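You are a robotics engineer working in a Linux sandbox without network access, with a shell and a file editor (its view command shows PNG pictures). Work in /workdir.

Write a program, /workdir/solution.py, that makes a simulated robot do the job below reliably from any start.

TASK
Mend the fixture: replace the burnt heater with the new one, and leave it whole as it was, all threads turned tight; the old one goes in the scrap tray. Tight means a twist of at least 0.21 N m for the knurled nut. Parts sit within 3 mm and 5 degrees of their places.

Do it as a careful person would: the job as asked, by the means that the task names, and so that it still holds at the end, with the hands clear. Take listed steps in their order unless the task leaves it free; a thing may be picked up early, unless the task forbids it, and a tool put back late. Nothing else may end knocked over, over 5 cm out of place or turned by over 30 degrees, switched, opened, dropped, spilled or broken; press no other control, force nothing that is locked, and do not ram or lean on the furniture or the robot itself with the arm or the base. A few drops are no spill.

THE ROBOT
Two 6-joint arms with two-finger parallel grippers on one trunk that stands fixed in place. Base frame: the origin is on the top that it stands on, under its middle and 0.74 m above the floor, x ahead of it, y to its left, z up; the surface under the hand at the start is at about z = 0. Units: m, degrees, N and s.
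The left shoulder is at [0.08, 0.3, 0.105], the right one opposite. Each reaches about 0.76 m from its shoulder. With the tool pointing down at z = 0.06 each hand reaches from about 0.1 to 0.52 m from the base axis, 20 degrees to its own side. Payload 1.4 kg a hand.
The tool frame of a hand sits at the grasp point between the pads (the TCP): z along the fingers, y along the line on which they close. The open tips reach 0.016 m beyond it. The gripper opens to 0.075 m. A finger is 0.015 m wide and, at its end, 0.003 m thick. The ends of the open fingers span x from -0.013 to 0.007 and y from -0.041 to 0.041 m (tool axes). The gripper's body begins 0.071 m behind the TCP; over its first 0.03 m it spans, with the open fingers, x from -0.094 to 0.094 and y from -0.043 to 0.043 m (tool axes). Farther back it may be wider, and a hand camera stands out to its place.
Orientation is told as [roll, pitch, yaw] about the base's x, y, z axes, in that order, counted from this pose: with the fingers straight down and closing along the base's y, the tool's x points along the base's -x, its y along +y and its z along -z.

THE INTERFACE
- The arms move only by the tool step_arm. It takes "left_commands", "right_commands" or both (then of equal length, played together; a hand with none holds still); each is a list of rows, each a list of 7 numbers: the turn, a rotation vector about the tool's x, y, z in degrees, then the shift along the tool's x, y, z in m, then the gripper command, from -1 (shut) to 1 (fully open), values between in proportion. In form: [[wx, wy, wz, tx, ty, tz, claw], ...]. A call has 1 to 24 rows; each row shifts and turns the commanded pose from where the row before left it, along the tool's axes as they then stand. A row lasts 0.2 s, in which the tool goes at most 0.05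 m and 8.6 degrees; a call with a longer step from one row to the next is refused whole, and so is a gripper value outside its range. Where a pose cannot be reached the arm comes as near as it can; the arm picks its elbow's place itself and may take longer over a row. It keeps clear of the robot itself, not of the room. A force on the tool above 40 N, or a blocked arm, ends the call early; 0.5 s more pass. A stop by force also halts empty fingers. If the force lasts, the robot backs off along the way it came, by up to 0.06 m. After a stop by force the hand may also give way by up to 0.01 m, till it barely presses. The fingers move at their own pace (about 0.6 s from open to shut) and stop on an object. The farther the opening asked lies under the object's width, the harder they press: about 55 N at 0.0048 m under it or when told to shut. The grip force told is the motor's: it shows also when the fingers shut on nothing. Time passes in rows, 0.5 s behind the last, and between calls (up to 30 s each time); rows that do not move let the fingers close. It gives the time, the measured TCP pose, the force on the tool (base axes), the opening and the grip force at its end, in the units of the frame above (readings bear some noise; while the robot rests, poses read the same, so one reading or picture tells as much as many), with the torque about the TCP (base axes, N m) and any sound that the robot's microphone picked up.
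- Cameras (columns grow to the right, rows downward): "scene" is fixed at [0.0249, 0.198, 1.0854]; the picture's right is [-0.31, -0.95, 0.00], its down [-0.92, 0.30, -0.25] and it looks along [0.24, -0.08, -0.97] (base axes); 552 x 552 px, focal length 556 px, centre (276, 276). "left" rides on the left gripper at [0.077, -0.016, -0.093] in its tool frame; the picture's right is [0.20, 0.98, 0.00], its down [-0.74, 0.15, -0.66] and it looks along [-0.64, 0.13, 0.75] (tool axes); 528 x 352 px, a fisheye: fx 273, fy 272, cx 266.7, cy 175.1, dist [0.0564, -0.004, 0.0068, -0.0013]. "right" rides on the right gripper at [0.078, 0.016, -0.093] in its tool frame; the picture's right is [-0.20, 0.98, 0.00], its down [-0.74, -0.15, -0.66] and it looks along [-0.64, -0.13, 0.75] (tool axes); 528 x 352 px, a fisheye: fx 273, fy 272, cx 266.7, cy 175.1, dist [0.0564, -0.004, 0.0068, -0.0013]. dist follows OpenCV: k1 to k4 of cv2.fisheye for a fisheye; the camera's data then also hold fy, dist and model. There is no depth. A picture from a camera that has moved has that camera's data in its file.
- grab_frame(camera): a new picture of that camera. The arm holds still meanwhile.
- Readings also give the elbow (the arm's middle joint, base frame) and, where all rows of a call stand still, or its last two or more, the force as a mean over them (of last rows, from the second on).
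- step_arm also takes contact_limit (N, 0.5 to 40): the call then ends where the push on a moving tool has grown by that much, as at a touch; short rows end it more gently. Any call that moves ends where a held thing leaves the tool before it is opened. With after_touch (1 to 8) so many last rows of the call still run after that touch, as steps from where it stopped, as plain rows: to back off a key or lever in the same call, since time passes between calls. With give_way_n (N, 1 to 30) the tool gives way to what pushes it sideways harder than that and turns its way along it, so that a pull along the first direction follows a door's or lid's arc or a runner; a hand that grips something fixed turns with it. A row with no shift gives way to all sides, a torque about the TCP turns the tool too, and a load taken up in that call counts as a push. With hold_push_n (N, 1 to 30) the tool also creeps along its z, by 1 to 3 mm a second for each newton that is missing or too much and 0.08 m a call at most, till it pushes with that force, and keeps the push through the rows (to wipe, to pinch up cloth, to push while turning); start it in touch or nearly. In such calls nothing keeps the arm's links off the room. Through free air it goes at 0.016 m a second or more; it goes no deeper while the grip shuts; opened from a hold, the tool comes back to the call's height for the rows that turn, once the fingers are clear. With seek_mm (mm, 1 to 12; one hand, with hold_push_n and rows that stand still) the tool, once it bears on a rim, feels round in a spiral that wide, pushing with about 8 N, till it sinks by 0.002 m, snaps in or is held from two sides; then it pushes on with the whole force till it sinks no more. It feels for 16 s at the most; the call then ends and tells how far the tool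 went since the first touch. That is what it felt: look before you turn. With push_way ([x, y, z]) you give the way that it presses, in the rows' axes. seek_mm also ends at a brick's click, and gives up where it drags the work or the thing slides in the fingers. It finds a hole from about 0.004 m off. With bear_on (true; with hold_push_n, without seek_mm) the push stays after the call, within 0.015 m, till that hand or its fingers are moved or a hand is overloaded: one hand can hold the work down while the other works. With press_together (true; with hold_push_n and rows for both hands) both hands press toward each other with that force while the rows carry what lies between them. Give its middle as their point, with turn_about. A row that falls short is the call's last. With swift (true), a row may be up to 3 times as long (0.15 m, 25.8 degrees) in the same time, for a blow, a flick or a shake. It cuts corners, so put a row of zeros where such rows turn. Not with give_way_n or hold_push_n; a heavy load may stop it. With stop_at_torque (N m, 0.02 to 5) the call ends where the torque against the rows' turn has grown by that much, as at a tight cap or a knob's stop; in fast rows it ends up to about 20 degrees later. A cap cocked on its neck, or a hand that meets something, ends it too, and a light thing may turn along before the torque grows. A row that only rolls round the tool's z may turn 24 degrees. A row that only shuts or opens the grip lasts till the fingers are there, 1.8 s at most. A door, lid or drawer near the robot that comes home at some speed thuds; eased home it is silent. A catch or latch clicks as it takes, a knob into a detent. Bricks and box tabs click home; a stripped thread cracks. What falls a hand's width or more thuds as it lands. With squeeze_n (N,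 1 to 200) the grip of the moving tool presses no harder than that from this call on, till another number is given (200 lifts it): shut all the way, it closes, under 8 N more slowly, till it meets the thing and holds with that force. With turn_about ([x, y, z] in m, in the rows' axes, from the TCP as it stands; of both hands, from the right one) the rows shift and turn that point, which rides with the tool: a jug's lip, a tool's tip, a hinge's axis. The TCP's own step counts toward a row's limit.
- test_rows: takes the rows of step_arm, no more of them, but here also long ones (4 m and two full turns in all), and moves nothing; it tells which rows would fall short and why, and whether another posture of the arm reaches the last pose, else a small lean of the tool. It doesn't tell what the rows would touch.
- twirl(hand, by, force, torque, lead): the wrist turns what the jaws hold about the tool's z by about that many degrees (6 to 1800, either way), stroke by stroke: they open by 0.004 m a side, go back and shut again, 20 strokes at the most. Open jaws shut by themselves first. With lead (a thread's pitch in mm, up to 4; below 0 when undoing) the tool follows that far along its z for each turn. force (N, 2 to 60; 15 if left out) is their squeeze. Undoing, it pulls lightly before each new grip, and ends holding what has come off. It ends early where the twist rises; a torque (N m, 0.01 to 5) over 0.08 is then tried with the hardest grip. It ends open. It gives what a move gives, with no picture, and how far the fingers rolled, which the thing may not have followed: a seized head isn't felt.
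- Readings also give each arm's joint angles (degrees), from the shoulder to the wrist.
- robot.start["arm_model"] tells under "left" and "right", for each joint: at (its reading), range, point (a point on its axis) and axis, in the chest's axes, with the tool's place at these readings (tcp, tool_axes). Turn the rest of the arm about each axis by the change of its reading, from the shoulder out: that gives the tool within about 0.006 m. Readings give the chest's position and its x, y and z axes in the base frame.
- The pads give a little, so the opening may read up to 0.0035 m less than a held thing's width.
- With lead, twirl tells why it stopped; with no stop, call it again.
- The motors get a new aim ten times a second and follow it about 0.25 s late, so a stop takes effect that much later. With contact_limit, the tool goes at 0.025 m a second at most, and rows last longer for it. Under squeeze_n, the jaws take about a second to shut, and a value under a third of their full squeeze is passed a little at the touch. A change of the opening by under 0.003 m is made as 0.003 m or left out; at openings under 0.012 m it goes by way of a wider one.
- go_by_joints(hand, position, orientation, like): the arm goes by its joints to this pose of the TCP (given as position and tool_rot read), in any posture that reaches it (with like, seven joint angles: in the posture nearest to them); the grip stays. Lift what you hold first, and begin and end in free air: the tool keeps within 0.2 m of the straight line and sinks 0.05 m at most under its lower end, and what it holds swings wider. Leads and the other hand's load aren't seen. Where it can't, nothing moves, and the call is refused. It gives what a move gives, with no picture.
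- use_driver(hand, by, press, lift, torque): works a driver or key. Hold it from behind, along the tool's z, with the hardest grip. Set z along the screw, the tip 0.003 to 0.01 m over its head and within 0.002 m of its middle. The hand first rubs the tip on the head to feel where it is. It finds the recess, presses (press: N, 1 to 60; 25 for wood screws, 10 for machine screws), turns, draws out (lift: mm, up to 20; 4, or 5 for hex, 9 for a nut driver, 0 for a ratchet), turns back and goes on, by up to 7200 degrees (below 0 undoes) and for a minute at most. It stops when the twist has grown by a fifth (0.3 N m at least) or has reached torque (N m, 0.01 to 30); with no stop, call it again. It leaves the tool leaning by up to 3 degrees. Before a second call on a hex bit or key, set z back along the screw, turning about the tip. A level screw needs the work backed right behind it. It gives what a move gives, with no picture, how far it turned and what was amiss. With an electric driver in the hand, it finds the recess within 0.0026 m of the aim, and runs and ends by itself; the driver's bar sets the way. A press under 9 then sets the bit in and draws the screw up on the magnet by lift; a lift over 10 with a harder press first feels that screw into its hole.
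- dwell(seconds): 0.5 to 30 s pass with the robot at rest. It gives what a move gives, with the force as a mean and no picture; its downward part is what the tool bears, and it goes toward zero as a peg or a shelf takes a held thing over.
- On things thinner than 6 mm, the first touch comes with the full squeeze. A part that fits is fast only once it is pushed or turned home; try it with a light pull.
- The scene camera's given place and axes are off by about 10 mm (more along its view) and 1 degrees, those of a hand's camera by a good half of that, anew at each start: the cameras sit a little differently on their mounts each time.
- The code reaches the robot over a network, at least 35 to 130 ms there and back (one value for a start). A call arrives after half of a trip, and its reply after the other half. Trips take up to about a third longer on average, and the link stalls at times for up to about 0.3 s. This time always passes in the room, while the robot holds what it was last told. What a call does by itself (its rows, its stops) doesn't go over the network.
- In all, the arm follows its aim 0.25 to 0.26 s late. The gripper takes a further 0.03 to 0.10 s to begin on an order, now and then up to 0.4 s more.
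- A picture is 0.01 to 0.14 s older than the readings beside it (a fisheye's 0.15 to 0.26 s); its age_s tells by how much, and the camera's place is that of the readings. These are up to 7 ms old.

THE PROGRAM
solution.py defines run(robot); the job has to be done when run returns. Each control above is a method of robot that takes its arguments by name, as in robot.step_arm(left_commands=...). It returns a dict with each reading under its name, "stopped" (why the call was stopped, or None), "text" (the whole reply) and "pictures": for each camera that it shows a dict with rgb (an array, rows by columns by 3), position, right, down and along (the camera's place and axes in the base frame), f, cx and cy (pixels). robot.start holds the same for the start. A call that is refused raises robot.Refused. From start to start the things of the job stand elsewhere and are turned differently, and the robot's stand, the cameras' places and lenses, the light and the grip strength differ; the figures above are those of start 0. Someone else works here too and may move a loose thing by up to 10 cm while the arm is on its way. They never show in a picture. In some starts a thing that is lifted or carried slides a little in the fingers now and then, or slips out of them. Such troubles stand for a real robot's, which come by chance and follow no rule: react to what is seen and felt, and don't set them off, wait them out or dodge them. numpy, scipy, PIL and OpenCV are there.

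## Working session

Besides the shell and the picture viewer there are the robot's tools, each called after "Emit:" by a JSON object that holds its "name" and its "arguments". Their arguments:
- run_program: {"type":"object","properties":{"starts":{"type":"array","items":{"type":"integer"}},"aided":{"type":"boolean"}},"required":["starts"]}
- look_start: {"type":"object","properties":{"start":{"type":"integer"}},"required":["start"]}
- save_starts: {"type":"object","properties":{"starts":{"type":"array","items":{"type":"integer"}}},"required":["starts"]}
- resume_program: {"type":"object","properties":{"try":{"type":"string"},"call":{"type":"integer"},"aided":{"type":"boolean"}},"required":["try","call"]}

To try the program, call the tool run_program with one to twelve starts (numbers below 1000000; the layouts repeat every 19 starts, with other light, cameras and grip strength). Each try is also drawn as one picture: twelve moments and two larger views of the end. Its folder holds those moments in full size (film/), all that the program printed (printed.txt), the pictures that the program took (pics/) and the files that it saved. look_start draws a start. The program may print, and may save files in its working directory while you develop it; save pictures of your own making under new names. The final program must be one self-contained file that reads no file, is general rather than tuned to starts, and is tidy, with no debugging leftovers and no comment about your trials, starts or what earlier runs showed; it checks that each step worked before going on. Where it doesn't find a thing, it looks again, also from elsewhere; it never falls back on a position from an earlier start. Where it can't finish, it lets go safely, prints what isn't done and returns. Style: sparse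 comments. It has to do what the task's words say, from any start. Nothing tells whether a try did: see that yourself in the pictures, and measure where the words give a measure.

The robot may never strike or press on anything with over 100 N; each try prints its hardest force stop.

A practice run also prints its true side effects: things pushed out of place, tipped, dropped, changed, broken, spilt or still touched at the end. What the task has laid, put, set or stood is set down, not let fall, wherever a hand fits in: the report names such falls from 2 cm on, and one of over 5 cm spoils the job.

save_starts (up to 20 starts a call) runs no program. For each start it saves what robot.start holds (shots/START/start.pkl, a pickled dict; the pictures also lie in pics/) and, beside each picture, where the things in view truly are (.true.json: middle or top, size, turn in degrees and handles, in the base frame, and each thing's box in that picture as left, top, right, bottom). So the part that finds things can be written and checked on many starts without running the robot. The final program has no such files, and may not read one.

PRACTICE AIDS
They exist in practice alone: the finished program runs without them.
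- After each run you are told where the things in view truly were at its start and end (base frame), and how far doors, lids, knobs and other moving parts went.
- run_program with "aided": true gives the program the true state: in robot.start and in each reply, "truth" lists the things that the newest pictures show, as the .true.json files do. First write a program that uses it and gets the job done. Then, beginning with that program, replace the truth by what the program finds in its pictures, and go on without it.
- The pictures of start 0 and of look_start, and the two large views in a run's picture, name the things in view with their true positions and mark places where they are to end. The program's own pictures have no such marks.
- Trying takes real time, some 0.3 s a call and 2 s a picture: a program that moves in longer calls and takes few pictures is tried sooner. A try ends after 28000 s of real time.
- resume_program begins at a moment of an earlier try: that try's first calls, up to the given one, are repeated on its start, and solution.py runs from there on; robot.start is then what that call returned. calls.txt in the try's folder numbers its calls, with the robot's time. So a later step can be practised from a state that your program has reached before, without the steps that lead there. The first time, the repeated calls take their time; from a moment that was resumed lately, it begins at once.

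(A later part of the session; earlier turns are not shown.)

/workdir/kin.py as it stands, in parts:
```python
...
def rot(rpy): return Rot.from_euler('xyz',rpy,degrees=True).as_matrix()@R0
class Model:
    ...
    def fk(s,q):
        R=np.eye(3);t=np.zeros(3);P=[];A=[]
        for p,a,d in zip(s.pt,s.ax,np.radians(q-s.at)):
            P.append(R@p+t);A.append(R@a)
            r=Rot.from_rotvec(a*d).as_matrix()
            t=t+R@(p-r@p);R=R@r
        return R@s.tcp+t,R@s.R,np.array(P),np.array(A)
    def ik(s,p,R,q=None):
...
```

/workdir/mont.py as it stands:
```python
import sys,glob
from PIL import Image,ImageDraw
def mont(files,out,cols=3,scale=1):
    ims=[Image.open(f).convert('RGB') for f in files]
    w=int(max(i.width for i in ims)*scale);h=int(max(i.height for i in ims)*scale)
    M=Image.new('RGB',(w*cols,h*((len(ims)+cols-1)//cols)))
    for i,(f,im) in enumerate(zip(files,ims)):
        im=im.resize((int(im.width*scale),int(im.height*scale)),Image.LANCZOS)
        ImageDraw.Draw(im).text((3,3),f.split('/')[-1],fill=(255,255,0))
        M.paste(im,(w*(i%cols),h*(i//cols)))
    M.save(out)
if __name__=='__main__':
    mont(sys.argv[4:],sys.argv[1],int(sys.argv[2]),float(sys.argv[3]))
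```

```bash
cd /workdir
python3 mont.py v/a.png 3 1 shots/{1,2,3,5,8,13}/pics/000_left.png shots/{1,3,5,8,13,18}/pics/000_right.png; python3 -c "
from kin import *
np.set_printoptions(linewidth=200,suppress=True,precision=4)
for n in range(0,19,2):
    s=pickle.load(open(f'shots/{n}/start.pkl','rb'))
    for k in ('left','right'):
        c=s['pictures'][k];R=rot(s[k+'_tool_rot'])
        print(n,k,R.T@(c['position']-s[k+'_position']),R.T@c['along'],c['f'],c['fy'],c['cx'],c['cy'],c['dist'],c['rgb'].shape)
    c=s['pictures']['scene'];print('   ',c['position'],c['f'],c['rgb'].shape,s['chest position'],s['left_position'],s['right_position'],s['arm_model']['left']['point'][0])
"
```

```text
0 left [ 0.0774 -0.0173 -0.0932] [-0.6415  0.1331  0.7555] 273.0 272.0 266.7 175.1 [ 0.0564 -0.004   0.0068 -0.0013] (352, 528, 3)
0 right [ 0.0778  0.0157 -0.0928] [-0.6428 -0.1325  0.7546] 273.0 272.0 266.7 175.1 [ 0.0564 -0.004   0.0068 -0.0013] (352, 528, 3)
    [0.0249 0.198  1.0854] 556.2 (552, 552, 3) [-0.0001, -0.0, 0.1052] [0.3975, 0.2944, 0.1164] [0.398, -0.2937, 0.1246] [0.06, 0.3, -0.0409]
2 left [ 0.0765 -0.0156 -0.0931] [-0.6426  0.132   0.7547] 273.0 272.0 266.7 175.1 [ 0.0564 -0.004   0.0068 -0.0013] (352, 528, 3)
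2 right [ 0.077   0.016  -0.0929] [-0.6428 -0.1353  0.754 ] 273.0 272.0 266.7 175.1 [ 0.0564 -0.004   0.0068 -0.0013] (352, 528, 3)
    [-0.0319 -0.211   1.0048] 662.6 (552, 552, 3) [0.0, 0.0001, 0.1051] [0.3882, 0.2207, 0.1279] [0.398, -0.2945, 0.1253] [0.06, 0.3, -0.0409]
4 left [ 0.0768 -0.0155 -0.0929] [-0.6438  0.1329  0.7535] 273.0 272.0 266.7 175.1 [ 0.0564 -0.004   0.0068 -0.0013] (352, 528, 3)
4 right [ 0.0776  0.0162 -0.0931] [-0.6448 -0.134   0.7525] 273.0 272.0 266.7 175.1 [ 0.0564 -0.004   0.0068 -0.0013] (352, 528, 3)
    [-0.1592 -0.5367  0.7322] 629.9 (552, 552, 3) [0.0002, 0.0002, 0.105] [0.3981, 0.2941, 0.1174] [0.3976, -0.2942, 0.125] [0.06, 0.3, -0.0409]
6 left [ 0.0769 -0.0154 -0.0932] [-0.6438  0.1324  0.7536] 273.0 272.0 266.7 175.1 [ 0.0564 -0.004   0.0068 -0.0013] (352, 528, 3)
6 right [ 0.0775  0.016  -0.0932] [-0.6429 -0.134   0.7541] 273.0 272.0 266.7 175.1 [ 0.0564 -0.004   0.0068 -0.0013] (352, 528, 3)
    [-0.0419  0.009   0.9924] 736.7 (552, 552, 3) [0.0001, -0.0002, 0.1051] [0.3981, 0.293, 0.1116] [0.3977, -0.2942, 0.1244] [0.06, 0.3, -0.0409]
8 left [ 0.0766 -0.0158 -0.0935] [-0.6422  0.1325  0.755 ] 273.0 272.0 266.7 175.1 [ 0.0564 -0.004   0.0068 -0.0013] (352, 528, 3)
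8 right [ 0.0772  0.016  -0.0931] [-0.6434 -0.1335  0.7538] 273.0 272.0 266.7 175.1 [ 0.0564 -0.004   0.0068 -0.0013] (352, 528, 3)
    [-0.5536  0.5371  0.907 ] 758.3 (552, 552, 3) [-0.0001, 0.0001, 0.1049] [0.3979, 0.2938, 0.1173] [0.3983, -0.2938, 0.1247] [0.06, 0.3, -0.0409]
10 left [ 0.0768 -0.0167 -0.0932] [-0.6427  0.1328  0.7545] 273.0 272.0 266.7 175.1 [ 0.0564 -0.004   0.0068 -0.0013] (352, 528, 3)
10 right [ 0.0774  0.0158 -0.093 ] [-0.6432 -0.1337  0.7539] 273.0 272.0 266.7 175.1 [ 0.0564 -0.004   0.0068 -0.0013] (352, 528, 3)
    [-0.0206 -0.0558  1.0112] 704.5 (552, 552, 3) [-0.0001, -0.0001, 0.105] [0.3973, 0.2941, 0.1171] [0.3982, -0.2947, 0.1248] [0.06, 0.3, -0.0409]
12 left [ 0.0784 -0.016  -0.093 ] [-0.6434  0.1315  0.7541] 273.0 272.0 266.7 175.1 [ 0.0564 -0.004   0.0068 -0.0013] (352, 528, 3)
12 right [ 0.0776  0.016  -0.0931] [-0.6431 -0.1338  0.754 ] 273.0 272.0 266.7 175.1 [ 0.0564 -0.004   0.0068 -0.0013] (352, 528, 3)
    [ 0.0286 -0.0245  1.0908] 546.9 (552, 552, 3) [-0.0002, 0.0, 0.1052] [0.3981, 0.2933, 0.127] [0.3954, -0.2942, 0.1286] [0.06, 0.3, -0.0409]
14 left [ 0.078  -0.0152 -0.0933] [-0.6432  0.1338  0.754 ] 273.0 272.0 266.7 175.1 [ 0.0564 -0.004   0.0068 -0.0013] (352, 528, 3)
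14 right [ 0.0775  0.0165 -0.0927] [-0.6439 -0.1332  0.7534] 273.0 272.0 266.7 175.1 [ 0.0564 -0.004   0.0068 -0.0013] (352, 528, 3)
    [0.0775 0.0091 1.0475] 588.3 (552, 552, 3) [-0.0001, 0.0, 0.105] [0.3973, 0.2939, 0.1171] [0.3977, -0.2938, 0.1248] [0.06, 0.3, -0.0409]
16 left [ 0.0783 -0.0153 -0.093 ] [-0.6415  0.1335  0.7555] 273.0 272.0 266.7 175.1 [ 0.0564 -0.004   0.0068 -0.0013] (352, 528, 3)
16 right [ 0.0774  0.0164 -0.0931] [-0.6424 -0.1332  0.7547] 273.0 272.0 266.7 175.1 [ 0.0564 -0.004   0.0068 -0.0013] (352, 528, 3)
    [-0.2263  0.0017  1.3975] 758.3 (552, 552, 3) [-0.0, 0.0001, 0.1049] [0.397, 0.2938, 0.1177] [0.3979, -0.2943, 0.125] [0.06, 0.3, -0.0409]
18 left [ 0.0775 -0.0176 -0.0929] [-0.6415  0.1344  0.7552] 273.0 272.0 266.7 175.1 [ 0.0564 -0.004   0.0068 -0.0013] (352, 528, 3)
18 right [ 0.0775  0.0158 -0.093 ] [-0.6414 -0.1322  0.7558] 273.0 272.0 266.7 175.1 [ 0.0564 -0.004   0.0068 -0.0013] (352, 528, 3)
    [-0.2691  0.1602  0.8167] 648.0 (552, 552, 3) [-0.0001, 0.0002, 0.1052] [0.308, 0.2949, 0.1782] [0.3979, -0.2944, 0.1229] [0.06, 0.3, -0.0409]
```

View /workdir/v/a.png

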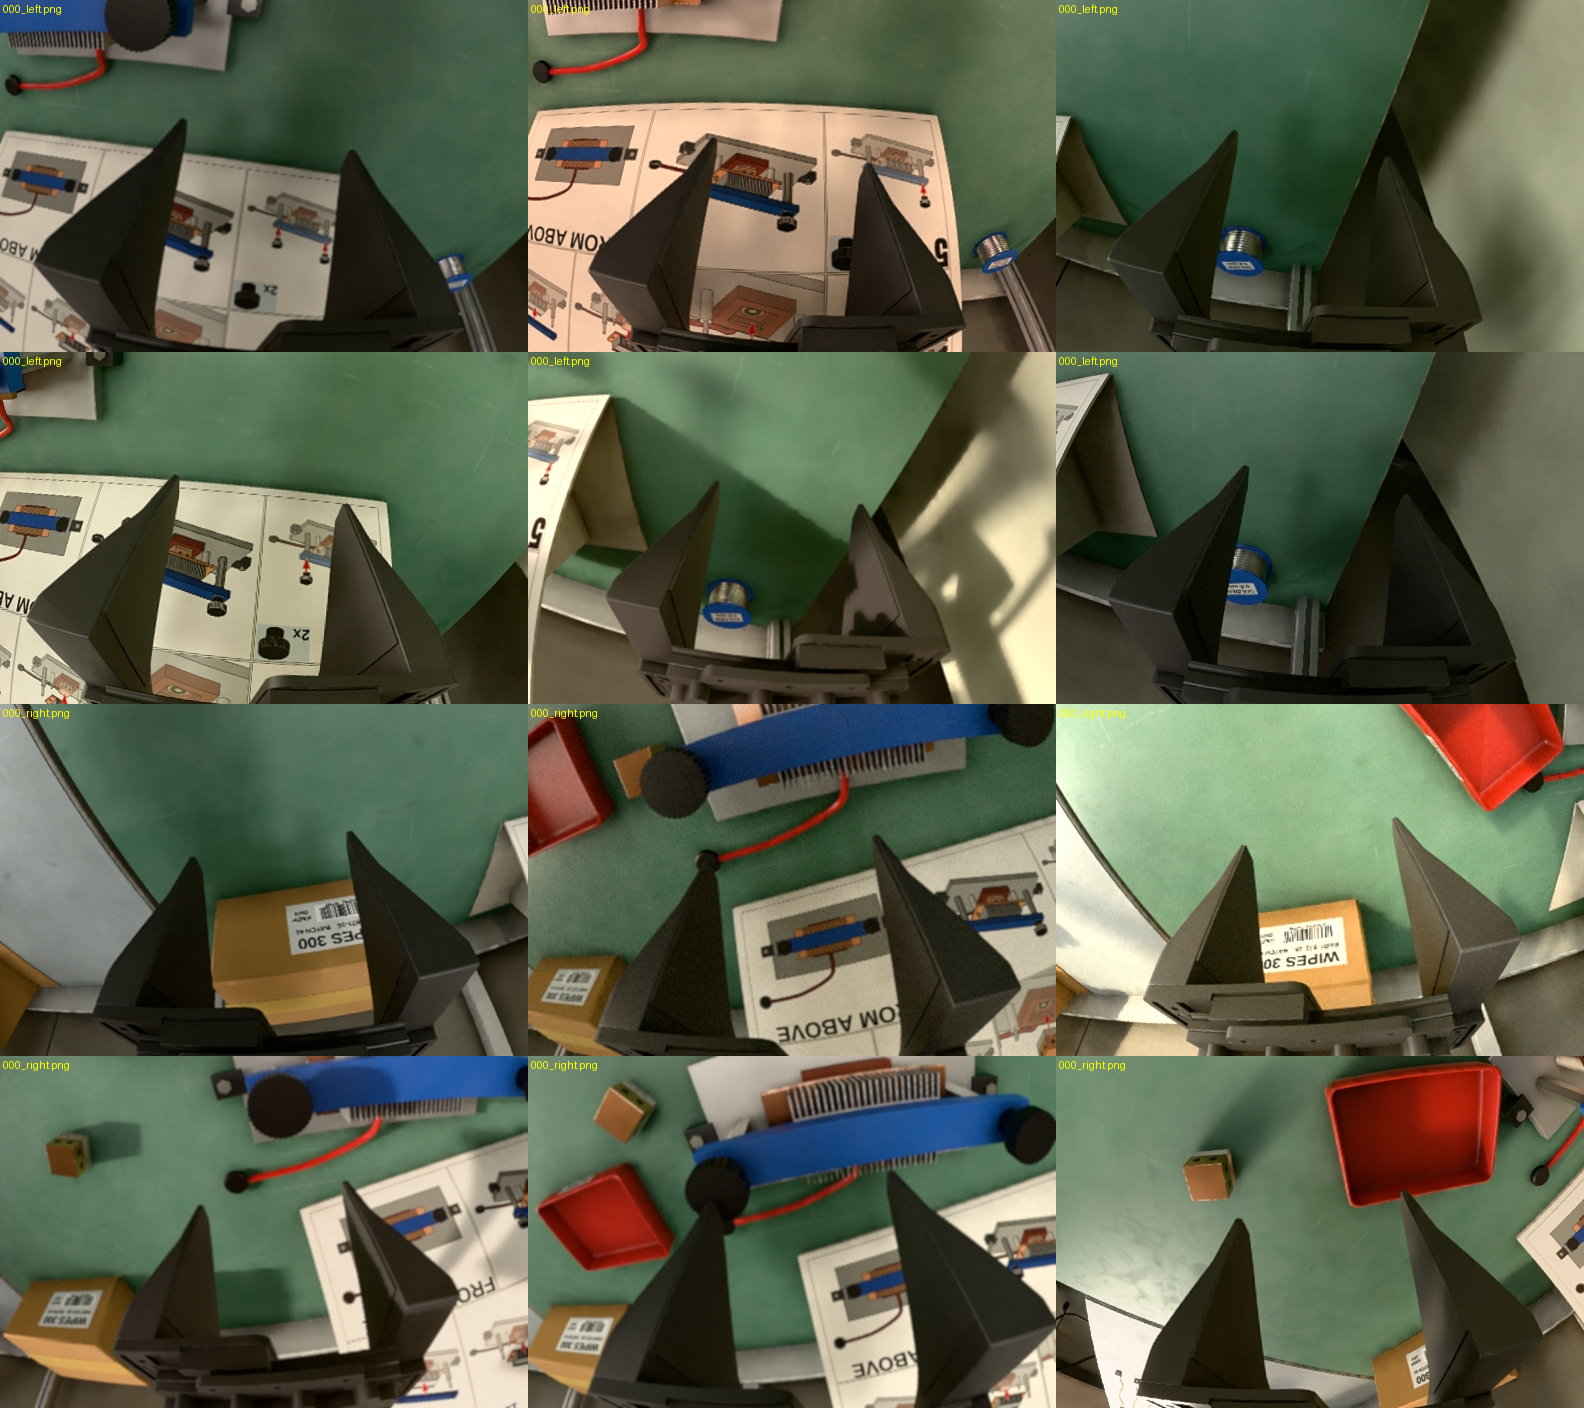

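```bash
cd /workdir; cat > col_motion.py <<'EOF'
def rv(R): return Rot.from_matrix(R).as_rotvec()
def rm(v): return Rot.from_rotvec(v).as_matrix()
class Arm:
    def __init__(s,robot,side):
        s.robot=robot;s.side=side;s.m=Model(robot.start,side);s.q=s.m.at.copy();s.read(robot.start)
        s.aim=(s.p.copy(),s.R.copy());s.lead=np.zeros(6);s.g=1
    def read(s,r):
        s.r=r;s.p=np.array(r[s.side+'_position']);s.R=rot(r[s.side+'_tool_rot'])
        s.q=s.m.ik(s.p,s.R,np.array(r[s.side+'_joint angles'])[s.m.use])[0]
    def solve(s,p,R,q):
        b=s.m.pt[0];d=(p-b)*[1,1,0];d/=np.linalg.norm(d);t=np.array([d[1],-d[0],0])
        for lean in range(0,60,2):
            qq,e,mg=s.m.ik(p,rm(t*np.radians(lean))@R,q)
            if e<1e-4 and mg>2.5:return qq
        raise Exception('no ik %s'%p)
    def band(s,q):
        r=np.hypot(*(s.m.fk(q)[0]-s.m.pt[0])[:2])
        return np.array([.37,.2+3.3*r,.85,.78,.75,.62]),np.array([0,-.2,0,-.08,0,0])
    def play(s,qs,hold=1):
        rows=[];p0,Rc=s.aim
        for q in qs:
            p,R,_,_=s.m.fk(q)
            v=rv(Rc.T@R);n=int(max(np.degrees(np.linalg.norm(v))/8.3,np.linalg.norm(p-p0)/.045))+1
            for i in range(n):
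                rows.append([*np.degrees(v/n),*(Rc.T@(p-p0)/n),s.g]);Rc=Rc@rm(v/n)
            p0,Rc=p,R
        rows+=[[0]*6+[s.g]]*hold
        s.aim=(p0,Rc)
        for i in range(0,len(rows),24):
            r=s.robot.step_arm(**{s.side+'_commands':[[float(x) for x in r] for r in rows[i:i+24]]})
            s.read(r)
            if r['stopped'] or 'reach' in r['text']:
                print('STOP',r['stopped'],[l for l in r['text'].split('\n') if 'reach' in l]);s.aim=(s.p.copy(),s.R.copy());return
    def go(s,p,yaw,pitch=0):
        p=np.array(p,float);R=Rot.from_euler('z',yaw,degrees=True).as_matrix()@rot([0,-pitch,0])
        v=rv(s.R.T@R);n=int(max(np.linalg.norm(p-s.p)/.03,np.degrees(np.linalg.norm(v))/7.5))+1
        q=s.q;qs=[]
        for i in range(1,n+1):
            qn=s.solve(s.p+(p-s.p)*i/n,s.R@rm(v*i/n),q)
            d,b=s.band(qn);dq=qn-q
            s.lead=np.where(abs(dq)>.1,np.sign(dq)*d+b,s.lead);q=qn;qs.append(q+s.lead)
        s.play(qs);s.qc=qs[-1]
        print(s.side,'go',p,yaw,np.round(1000*(s.p-p),1),np.round(s.q-q,2))
    def roll(s,a):
        qs=[s.qc+np.array([0,0,0,0,0,a*(i+1)/4]) for i in range(4)];s.qc=qs[-1];s.play(qs,2)
    def grip(s,gap):
        s.g=gap/.075*2-1;s.play([],4)
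def run(robot):
    log=[]
    T={t['name']:t for t in robot.start['truth']}
    c=np.array(T['load bar']['centre'])*[1,1,0];fy=T['load bar']['yaw']+90
    F=Rot.from_euler('z',fy,degrees=True).as_matrix()
    arms=[Arm(robot,k) for k in('left','right')]
    def pic(a,tag):
        r=robot.grab_frame(camera=a.side)
        log.append(dict(tag=tag,side=a.side,pic=r['pictures'][a.side],q=a.q.copy(),p=a.p.copy(),R=a.R.copy(),gap=a.r[a.side+'_finger_gap'],reading={k:v for k,v in a.r.items() if k not in('pictures','truth')}))
    for a in arms:
        sg=1 if a.side=='left' else -1
        a.go(a.p*[1,1,0]+[-.01,0,max(.16,a.p[2])],0)
        a.go([.22,.36*sg,.16],20*sg)
        a.go([.15,.46*sg,.09],60*sg)
        for g in (.075,.055,.03,.015,0):
            a.grip(g);pic(a,'fingers')
        a.grip(.075);a.go([.15,.46*sg,.16],60*sg)
    r=robot.grab_frame(camera='scene');log.append(dict(tag='scene',pic=r['pictures']['scene']))
    for a in arms:
        sg=1 if a.side=='left' else -1
        b=a.m.pt[0]
        if np.hypot(*(c-b)[:2])>.47: continue
        a.go([.22,.36*sg,.16],20*sg)
        az=np.degrees(np.arctan2(*(c-b)[1::-1]))
        for o in ([-.05,0,.15],[0,0,.155],[-.02,.08,.15],[-.02,-.08,.15]):
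            p=c+F@o
            if np.hypot(*(p-b)[:2])>.46: continue
            a.go(p,fy);pic(a,'view')
        p=c+F@[-.03,0.02*sg,.15]
        a.go(p,az-80);pic(a,'roll')
        for k in range(5):
            a.roll(32*sg);pic(a,'roll')
        a.go(p,az)
        for o,yw,pt in (([-.14,0,.15],0,0),([-.14,0,.08],0,0),([-.17,.1*sg,.07],-35*sg,0),([-.17,.1*sg,.16],-35*sg,0),([-.06,.2*sg,.16],-70*sg,0),([-.06,.2*sg,.08],-70*sg,0),([-.06,.2*sg,.16],-70*sg,0),([-.1,.0,.2],0,15)):
            try: a.go(c+F@o,fy+yw,pt);pic(a,'view')
            except Exception as e: print(e)
        a.go([.2,.3*sg,.16],0);a.go([.15,.46*sg,.16],60*sg)
    pickle.dump(dict(start={k:v for k,v in robot.start.items()},log=log),open('log.pkl','wb'))
EOF
cat kin.py col_motion.py > solution.py
```

```text
(no output)
```

Emit:
{"name": "run_program", "arguments": {"starts": [0,5,13,8], "aided": true}}

```text
start 0: the program ran to its end; ended at 83 s after 71 calls; force stops 0; side effects: none; picture: runs/006_start0/film.png
truly, at the start (base frame, m): new heater middle [0.244, -0.161, 0.014], turned -27.0 degrees; sample heat sink middle [0.35, 0.15, 0.059], turned -90.0 degrees; load bar middle [0.35, 0.15, 0.079], turned -90.0 degrees; knurled nut middle [0.35, 0.23, 0.097], turned -90.0 degrees; knurled nut middle [0.35, 0.07, 0.097], turned -90.0 degrees; mend scrap top [0.214, -0.025, 0.004], turned 80.0 degrees; fixture leaflet middle [0.57, 0.286, 0.133], turned -94.0 degrees; wipe carton middle [0.615, -0.29, 0.055], turned -94.0 degrees; scrap tray middle [0.214, -0.025, 0.014], turned 80.0 degrees; solder spool middle [0.64, 0.64, 0.02], turned -70.0 degrees
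truly, at the end (base frame, m): new heater middle [0.244, -0.161, 0.014], turned -27.0 degrees; sample heat sink middle [0.35, 0.15, 0.059], turned -90.0 degrees; load bar middle [0.35, 0.15, 0.079], turned -90.0 degrees; knurled nut middle [0.35, 0.23, 0.097], turned -90.0 degrees; knurled nut middle [0.35, 0.07, 0.097], turned -90.0 degrees; burnt heater middle [0.35, 0.15, 0.032], turned -90.0 degrees; mend scrap top [0.214, -0.025, 0.004], turned 80.0 degrees; fixture leaflet middle [0.57, 0.286, 0.133], turned -94.0 degrees
left go [0.3875 0.2944 0.16  ] 0 [ 0.6 -0.5  1.2] [ 0.14 -1.02  0.97 -1.15  0.08 -0.07]
left go [0.22 0.36 0.16] 20 [-1.2  0.9  0.5] [ 0.21 -0.16  0.01  0.14  0.7   0.21]
left go [0.15 0.46 0.09] 60 [-1.4  0.   0.1] [-0.33  0.04 -0.02  0.18  0.   -0.23]
left go [0.15 0.46 0.16] 60 [ 1.4 -1.9  0. ] [ 0.38 -0.29  0.22 -0.03 -0.2   0.48]
right go [ 0.388  -0.2937  0.16  ] 0 [ 1.2 -0.8  4.9] [-0.08 -1.    0.06 -0.56  0.09 -0.09]
right go [ 0.22 -0.36  0.16] -20 [-0.7 -0.4  1.4] [ 0.28 -0.15 -0.22  0.27  0.6   0.38]
right go [ 0.15 -0.46  0.09] -60 [ 0.1 -0.2 -0.6] [-0.13 -0.02  0.14 -0.21 -0.2  -0.23]
right go [ 0.15 -0.46  0.16] -60 [ 2.8 -1.  -2.2] [ 0.1   0.51  0.1  -0.51 -0.4   0.6 ]
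left go [0.22 0.36 0.16] 20 [-0.1 -4.6 -1.9] [ 0.27 -0.24  0.67 -0.22 -1.1   0.37]
left go [0.3  0.15 0.15] 0.0 [-2.9 -0.3 -1.7] [ 0.31 -0.04  0.53  0.1   0.03  0.31]
left go [0.35  0.15  0.155] 0.0 [-1.1  0.3 -1.4] [-0.03 -0.08  0.47 -0.13 -0.09  0.06]
left go [0.33 0.23 0.15] 0.0 [-1.4  1.4  1.5] [-0.11 -0.49  0.21  0.13  0.24  0.19]
left go [0.33 0.07 0.15] 0.0 [-3.7 -0.9 -2.5] [ 0.43 -0.22  0.96 -0.28 -0.09  0.02]
left go [0.32 0.17 0.15] -107.3418157149185 [0.6 1.1 1.4] [-0.16 -0.44  0.17 -0.21  0.15 -0.12]
left go [0.32 0.17 0.15] -27.341815714918496 [ 0.8  3.  -1.1] [-0.28  0.39 -0.13  0.33  0.61  0.16]
left go [0.21 0.15 0.15] 0.0 [-2.8  4.1  3. ] [-0.5  -1.1   0.29  0.63 -0.24 -0.7 ]
left go [0.21 0.15 0.08] 0.0 [-2.2  1.9 -0.6] [-0.22 -0.2   0.41  0.25 -0.23 -0.02]
STOP None ["left hand out of reach, approached as far as the arm can: row 5 (row 5: the arm would meet the robot's body; short by 0.017 m and 6.0 degrees)"]
left go [0.18 0.25 0.07] -35.0 [  5.6 -16.9   2.4] [ 2.2   3.21 -2.6  -0.51 -0.1   9.2 ]
left go [0.18 0.25 0.16] -35.0 [-2.6  6.  -0.9] [-1.71 -1.25  0.87  0.24 -0.47 -2.48]
left go [0.29 0.35 0.16] -70.0 [ 0.5  2.4 -5. ] [-0.58  0.77  0.49 -0.34 -0.07 -0.98]
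left go [0.29 0.35 0.08] -70.0 [-3.5  0.6 -5.1] [-0.16  0.52  0.78  0.04 -0.08 -1.36]
left go [0.29 0.35 0.16] -70.0 [-0.7  1.1 -5.2] [-0.21  0.51  0.79 -0.25 -0.   -1.21]
left go [0.25 0.15 0.2 ] 0.0 [-5.3  3.6 -3. ] [-0.31 -0.78  1.35  0.03 -1.05 -2.24]
left go [0.2  0.3  0.16] 0 [-3.3  4.5 -1.3] [-1.64 -0.04  0.45  0.41 -0.45 -2.44]
left go [0.15 0.46 0.16] 60 [-0.6  5.4 -2.8] [ 0.02  1.28 -0.35 -0.46  0.81 -1.18]

start 5: the program ran to its end; ended at 124 s after 109 calls; force stops 0; side effects: none; picture: runs/006_start5/film.png
truly, at the start (base frame, m): new heater middle [0.167, 0.074, 0.014], turned -157.0 degrees; sample heat sink middle [0.35, 0.05, 0.059], turned -90.0 degrees; load bar middle [0.35, 0.05, 0.079], turned -90.0 degrees; knurled nut middle [0.35, 0.13, 0.097], turned -90.0 degrees; knurled nut middle [0.35, -0.03, 0.097], turned -90.0 degrees; mend scrap top [0.375, -0.143, 0.004], turned 33.0 degrees; fixture leaflet middle [0.553, 0.211, 0.133], turned -85.0 degrees; scrap tray middle [0.375, -0.143, 0.014], turned 33.0 degrees; wipe carton middle [0.615, -0.39, 0.055], turned -94.0 degrees
truly, at the end (base frame, m): new heater middle [0.167, 0.074, 0.014], turned -157.0 degrees; sample heat sink middle [0.35, 0.05, 0.059], turned -90.0 degrees; load bar middle [0.35, 0.05, 0.079], turned -90.0 degrees; knurled nut middle [0.35, 0.13, 0.097], turned -90.0 degrees; knurled nut middle [0.35, -0.03, 0.097], turned -90.0 degrees; burnt heater middle [0.35, 0.05, 0.032], turned -90.0 degrees; mend scrap top [0.375, -0.143, 0.004], turned 33.0 degrees; scrap tray middle [0.375, -0.143, 0.014], turned 33.0 degrees
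[ 0.3   0.64 -0.21 -0.23 -0.28 -0.19]
left go [0.32 0.07 0.15] -120.76360520094116 [ 1.8 -3.4  1.8] [ 0.1  -0.09 -0.35 -0.73 -0.03  0.77]
left go [0.32 0.07 0.15] -40.763605200941164 [-1.1  0.2 -1.2] [-0.09  0.22  0.03  0.24 -0.27  0.47]
left go [0.21 0.05 0.15] 0.0 [1.3 1.3 2.2] [-0.26 -0.47 -0.02 -0.07  0.06 -0.66]
left go [0.21 0.05 0.08] 0.0 [-1.2  1.7 -2.1] [ 0.03  0.18  0.33  0.07  0.07 -0.07]
left go [0.18 0.15 0.07] -35.0 [ 0.4 -0.1  1.3] [-0.01 -0.26 -0.13  0.15  0.27  0.79]
left go [0.18 0.15 0.16] -35.0 [ 1.3  1.8 -0.8] [-0.41 -0.27  0.37 -0.26  0.24 -0.11]
left go [0.29 0.25 0.16] -70.0 [-3.8  4.8 -1. ] [-0.42 -0.21  0.63  0.45  0.69  0.99]
left go [0.29 0.25 0.08] -70.0 [-1.6  0.4  0.2] [-0.07  0.11 -0.11  0.52 -0.17 -0.07]
left go [0.29 0.25 0.16] -70.0 [-0.2 -0.2 -0.8] [-0.12 -0.16  0.28 -0.24 -0.29 -0.22]
left go [0.25 0.05 0.2 ] 0.0 [-0.1  0.2 -0.7] [-0.07  0.17 -0.04  0.   -0.28 -1.01]
left go [0.2  0.3  0.16] 0 [-1.3  0.2  1.9] [-0.14 -0.28 -0.28  0.46  0.12  0.66]
left go [0.15 0.46 0.16] 60 [ 0.1  2.2 -0.1] [-0.05  0.15 -0.16 -0.3   0.3   0.05]
right go [ 0.22 -0.36  0.16] -20 [ 1.4  2.5 -0.6] [ 0.44  0.08  0.08 -0.16 -0.3   0.84]
right go [0.3  0.05 0.15] 0.0 [-0.6  0.7 -2.5] [ 0.03  0.08  0.5  -0.37 -0.23  0.1 ]
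right go [0.35  0.05  0.155] 0.0 [ 0.  -6.8 -3.3] [-0.55  0.17  0.32  1.09  0.18  0.15]
right go [ 0.33 -0.03  0.15] 0.0 [ 0.6 -2.8  3.4] [-0.34 -0.36 -0.26  0.47  0.05 -0.21]
right go [0.32 0.03 0.15] -29.644174957144806 [-3.2 -4.3  0.2] [-0.11 -0.99  1.48 -0.14 -0.08 -0.69]
right go [0.32 0.03 0.15] 50.355825042855194 [-0.1 -0.  -2.2] [ 0.04  0.33 -0.03  0.09 -0.01 -0.32]
right go [0.21 0.05 0.15] 0.0 [-0.9 -2.2  1.8] [-0.03 -0.01 -0.39  0.74 -0.07 -0.87]
right go [0.21 0.05 0.08] 0.0 [-0.9 -2.  -2.5] [0.06 0.09 0.45 0.03 0.2  0.06]
right go [ 0.18 -0.05  0.07] 35.0 [ 1.1 -1.6  0.6] [-0.24 -0.33  0.22  0.02  0.27  0.26]
right go [ 0.18 -0.05  0.16] 35.0 [ 2.9 -1.8 -1.3] [-0.5  -0.28  0.57 -0.53  0.22 -0.5 ]
right go [ 0.29 -0.15  0.16] 70.0 [-0.3 -3.1 -1.1] [-0.35 -0.08  0.44  0.02  0.35  0.65]
right go [ 0.29 -0.15  0.08] 70.0 [-1.8 -1.  -1.7] [ 0.03  0.21  0.24  0.19 -0.07 -0.07]
right go [ 0.29 -0.15  0.16] 70.0 [ 0.5  0.8 -1.6] [-0.05 -0.26  0.59 -0.74 -0.27 -0.35]
right go [0.25 0.05 0.2 ] 0.0 [ 0.1 -0.6 -2.7] [-0.11  0.15  0.37 -0.12 -0.19 -0.41]
right go [ 0.2  -0.3   0.16] 0 [-1.3 -0.8  1.1] [-0.22 -0.41 -0.03  0.24  0.22  0.48]
right go [ 0.15 -0.46  0.16] -60 [-0.7 -2.2 -0.6] [-0.21  0.14 -0.02 -0.33  0.3  -0.21]

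start 13: the program ran to its end; ended at 75 s after 69 calls; force stops 1, the hardest at 40 N; side effects: none; picture: runs/006_start13/film.png
truly, at the start (base frame, m): new heater middle [0.259, -0.414, 0.014], turned 122.0 degrees; sample heat sink middle [0.3, -0.25, 0.059], turned -90.0 degrees; load bar middle [0.3, -0.25, 0.079], turned -90.0 degrees; knurled nut middle [0.3, -0.17, 0.097], turned -90.0 degrees; knurled nut middle [0.3, -0.33, 0.097], turned -90.0 degrees; mend scrap top [0.35, -0.505, 0.004], turned -90.0 degrees; solder spool middle [0.59, 0.24, 0.02], turned -70.0 degrees; scrap tray middle [0.35, -0.505, 0.014], turned -90.0 degrees; fixture leaflet middle [0.514, -0.098, 0.133], turned -81.0 degrees
truly, at the end (base frame, m): new heater middle [0.259, -0.414, 0.014], turned 122.0 degrees; sample heat sink middle [0.3, -0.25, 0.059], turned -90.0 degrees; load bar middle [0.3, -0.25, 0.079], turned -90.0 degrees; knurled nut middle [0.3, -0.33, 0.097], turned -90.0 degrees; burnt heater middle [0.3, -0.25, 0.032], turned -90.0 degrees; mend scrap top [0.35, -0.505, 0.004], turned -90.0 degrees; scrap tray middle [0.35, -0.505, 0.014], turned -90.0 degrees; solder spool middle [0.59, 0.24, 0.02], turned -70.0 degrees
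-3.52]
right go [ 0.2974 -0.2948  0.16  ] 0 [-0.7 -0.9  0.8] [-0.13 -0.4   0.18 -0.08  0.11 -0.03]
right go [ 0.22 -0.36  0.16] -20 [-1.1 -0.1  1.1] [ 0.34 -0.18 -0.11  0.29  0.6   0.34]
right go [ 0.15 -0.46  0.09] -60 [ 0.1  0.4 -0.4] [-0.04 -0.05  0.14 -0.08 -0.1   0.16]
right go [ 0.15 -0.46  0.16] -60 [-1.1 -0.6 -0.5] [-0.02  0.07  0.08 -0.05  0.4  -0.02]
right go [ 0.22 -0.36  0.16] -20 [-0.3 -1.7 -0.5] [-0.32 -0.12  0.18 -0.25  0.3   0.18]
right go [ 0.25 -0.25  0.15] 0.0 [ 0.1 -0.9 -1.2] [ 0.06  0.03  0.25 -0.2   0.39  0.06]
right go [ 0.3   -0.25   0.155] 0.0 [-0.8  0.4 -0.7] [ 0.15 -0.16  0.34 -0.17  0.   -0.15]
right go [ 0.28 -0.17  0.15] 0.0 [-0.9  0.5  0.1] [ 0.03 -0.14  0.15 -0.05 -0.31 -0.27]
right go [ 0.28 -0.33  0.15] 0.0 [ 1.4  0.3 -1.2] [-0.15 -0.13  0.32 -0.63 -0.46 -0.35]
right go [ 0.27 -0.27  0.15] -68.25934921028052 [-1.9  0.4  1.1] [-0.38 -0.56  0.3   0.02 -0.67 -0.74]
right go [ 0.27 -0.27  0.15] 11.740650789719485 [ 0.1  2.7 -1. ] [ 0.13 -0.05  0.24 -0.35 -0.81 -0.23]
right go [ 0.16 -0.25  0.15] 0.0 [-2.8 -1.2  1.9] [-0.27 -0.72 -0.12  0.66 -0.19 -0.43]
right go [ 0.16 -0.25  0.08] 0.0 [-1.  -0.3  0.1] [ 0.38 -0.48  0.17  0.12  0.38  0.58]
STOP None ["right hand out of reach, approached as far as the arm can: row 1 (row 1: the arm would meet the robot's body; short by 0.004 m and 1.0 degrees)"]
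right go [ 0.13 -0.35  0.07] 35.0 [25.3 85.3  8.8] [29.02  8.79 -5.78 -3.54  0.42 60.02]
no ik [ 0.13506 -0.33294  0.14376]
STOP None ["right hand out of reach, approached as far as the arm can: row 1 (row 1: the arm would meet the robot's body; short by 0.025 m and 8.0 degrees)"]
right go [ 0.24 -0.45  0.16] 70.0 [-85.5 183.2 -81.2] [ 44.85 -19.45  30.97 -11.94   0.48 109.05]
STOP None ["right hand out of reach, approached as far as the arm can: row 1 (row 1: the arm would meet the robot's body; short by 0.024 m and 8.0 degrees)"]
right go [ 0.24 -0.45  0.08] 70.0 [-85.6 183.1  -1.3] [ 44.8  -19.71  12.99   6.39   0.46 109.  ]
STOP None ["right hand out of reach, approached as far as the arm can: row 1 (row 1: the arm would meet the robot's body; short by 0.025 m and 7.0 degrees)"]
right go [ 0.24 -0.45  0.16] 70.0 [-85.7 183.1 -81.3] [ 44.81 -19.4   30.98 -11.91   0.46 109.01]
right go [ 0.2  -0.25  0.2 ] 0.0 [-3.6 -3.7 -1.2] [-0.26 -0.59  0.51  0.57  0.53 -0.1 ]
right go [ 0.2  -0.3   0.16] 0 [-5.  -1.9 -2.1] [-0.17 -0.2   0.78  0.52  0.5  -0.07]
right go [ 0.15 -0.46  0.16] -60 [-3.2 -2.4 -1.3] [-0.36 -0.38  0.53 -0.67  0.79 -0.66]

start 8: the program ran to its end; ended at 77 s after 71 calls; force stops 0; side effects: none; picture: runs/006_start8/film.png
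truly, at the start (base frame, m): new heater middle [0.363, -0.48, 0.014], turned 65.0 degrees; sample heat sink middle [0.35, -0.2, 0.059], turned -90.0 degrees; load bar middle [0.35, -0.2, 0.079], turned -90.0 degrees; knurled nut middle [0.35, -0.12, 0.097], turned -90.0 degrees; knurled nut middle [0.35, -0.28, 0.097], turned -90.0 degrees; burnt heater middle [0.35, -0.2, 0.032], turned -90.0 degrees; mend scrap top [0.228, -0.352, 0.004], turned -172.0 degrees; scrap tray middle [0.228, -0.352, 0.014], turned -172.0 degrees; solder spool middle [0.64, 0.29, 0.02], turned -70.0 degrees; fixture leaflet middle [0.54, -0.052, 0.133], turned -78.0 degrees; wipe carton middle [0.615, -0.64, 0.055], turned -94.0 degrees
truly, at the end (base frame, m): new heater middle [0.363, -0.48, 0.014], turned 65.0 degrees; sample heat sink middle [0.35, -0.2, 0.059], turned -90.0 degrees; load bar middle [0.35, -0.2, 0.079], turned -90.0 degrees; knurled nut middle [0.35, -0.12, 0.097], turned -90.0 degrees; knurled nut middle [0.35, -0.28, 0.097], turned -90.0 degrees; burnt heater middle [0.35, -0.2, 0.032], turned -90.0 degrees; mend scrap top [0.228, -0.352, 0.004], turned -172.0 degrees; scrap tray middle [0.228, -0.352, 0.014], turned -172.0 degrees
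 0.43  0.6   0.43]
STOP stopped in row 6 (left hand): the arm was blocked (hand on something outside); the commanded pose is now the measured one []
left go [0.15 0.46 0.09] 60 [ 44.  -65.5  38.3] [23.72 -6.2  -4.13  8.9  -1.27  1.72]
STOP stopped in row 4 (left hand): the arm was blocked (forearm on something outside); the commanded pose is now the measured one []
left go [0.15 0.46 0.16] 60 [ 30.  -73.4 -18.8] [23.52 -4.97  8.95 -0.39 -0.85  1.31]
right go [ 0.3883 -0.2938  0.16  ] 0 [ 3.1 -0.4  3.3] [-0.17 -0.62 -0.08 -0.81 -0.21 -0.08]
right go [ 0.22 -0.36  0.16] -20 [-0.6  0.4  0.6] [ 0.33 -0.22  0.02  0.1   0.4   0.43]
right go [ 0.15 -0.46  0.09] -60 [-3.  -0.6 -0.1] [ 0.04 -0.13  0.15  0.06  1.   -0.16]
right go [ 0.15 -0.46  0.16] -60 [ 1.2  0.  -1.1] [ 0.17 -0.08  0.28 -0.4  -0.1   0.27]
right go [ 0.22 -0.36  0.16] -20 [ 0.7  2.7 -0.5] [ 0.18 -0.07  0.18 -0.1  -0.7   0.28]
right go [ 0.3  -0.2   0.15] 0.0 [ 1.1  0.2 -2.7] [-0.06  0.17  0.42 -0.63 -0.09 -0.26]
right go [ 0.35  -0.2    0.155] 0.0 [ 0.8  0.3 -1.3] [ 0.1   0.12  0.13 -0.28  0.22  0.2 ]
right go [ 0.33 -0.12  0.15] 0.0 [-0.6 -0.1 -1.4] [ 0.28  0.1   0.18 -0.04  0.43 -0.12]
right go [ 0.33 -0.28  0.15] 0.0 [-0.5 -2.8 -0.4] [-0.12 -0.48  0.59 -0.45  0.83  0.28]
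right go [ 0.32 -0.22  0.15] -60.99813555842276 [-0.8 -0.1  0.8] [ 0.03 -0.34  0.16 -0.13 -0.02 -0.67]
right go [ 0.32 -0.22  0.15] 19.001864441577236 [-1.7  1.2 -0.9] [ 0.18 -0.02  0.28  0.05 -0.39 -0.42]
right go [ 0.21 -0.2   0.15] 0.0 [-2.  -2.   0.1] [ 0.12 -0.6   0.41  0.1   0.27 -0.68]
right go [ 0.21 -0.2   0.08] 0.0 [-2.6 -1.1  0.1] [ 0.45 -0.29  0.22  0.43  0.49  0.35]
STOP None ["right hand out of reach, approached as far as the arm can: row 3 (row 3: the arm would meet the robot's body; short by 0.004 m and 2.0 degrees)"]
right go [ 0.18 -0.3   0.07] 35.0 [10.9 46.8  5.5] [10.31  5.71 -4.74 -1.25  0.51 28.31]
right go [ 0.18 -0.3   0.16] 35.0 [-1.8 -4.8 -1.5] [-2.09 -0.34  0.48  0.36 -0.97 -4.31]
right go [ 0.29 -0.4   0.16] 70.0 [ 0.8  0.2 -7.3] [ 0.09  1.22  0.56 -0.08 -0.04 -1.71]
right go [ 0.29 -0.4   0.08] 70.0 [-1.3 -0.4 -4.8] [ 0.06  1.11  0.16  0.36  0.28 -2.13]
right go [ 0.29 -0.4   0.16] 70.0 [ 2.4 -1.1 -5.1] [ 0.13  0.99  0.32 -0.28  0.32 -2.06]
right go [ 0.25 -0.2   0.2 ] 0.0 [-5.1 -2.1 -4.9] [-0.33 -0.44  1.45 -0.14 -1.45 -3.62]
right go [ 0.2  -0.3   0.16] 0 [-2.2 -4.3 -1.1] [-1.15  0.37  0.17  0.47 -0.36 -3.35]
right go [ 0.15 -0.46  0.16] -60 [ 7.9 -5.6 -2.7] [ 1.62  2.34 -1.27 -0.47  0.12 -1.28]
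```

```bash
cd /workdir; head -8 runs/006_start13/printed.txt; python3 mont.py v/a.png 3 1 runs/006_start13/film/{01,02}*.png runs/006_start8/film/02*.png shots/{8,10,12}/pics/000_scene.png
```

```text
left go [0.3882 0.2936 0.16  ] 0 [2.  0.4 2.7] [-0.02 -0.71  0.2  -0.79  0.1  -0.03]
left go [0.22 0.36 0.16] 20 [-0.7  1.1  0.6] [-0.07 -0.21 -0.    0.02  0.4   0.13]
STOP stopped in row 5 (left hand): the force on the tool passed its limit at 40 N (the readings are from after the stop); the commanded pose is now the measured one []
left go [0.15 0.46 0.09] 60 [  71.9 -102.    62.3] [34.94 -8.2  -8.51 10.87 -7.28 -4.07]
STOP stopped in row 4 (left hand): the arm was blocked (forearm on something outside); the commanded pose is now the measured one []
left go [0.15 0.46 0.16] 60 [  63.7 -103.3   -2.7] [34.9  -7.58  6.04 -1.93 -6.36 -3.52]
right go [ 0.2974 -0.2948  0.16  ] 0 [-0.7 -0.9  0.8] [-0.13 -0.4   0.18 -0.08  0.11 -0.03]
right go [ 0.22 -0.36  0.16] -20 [-1.1 -0.1  1.1] [ 0.34 -0.18 -0.11  0.29  0.6   0.34]
```

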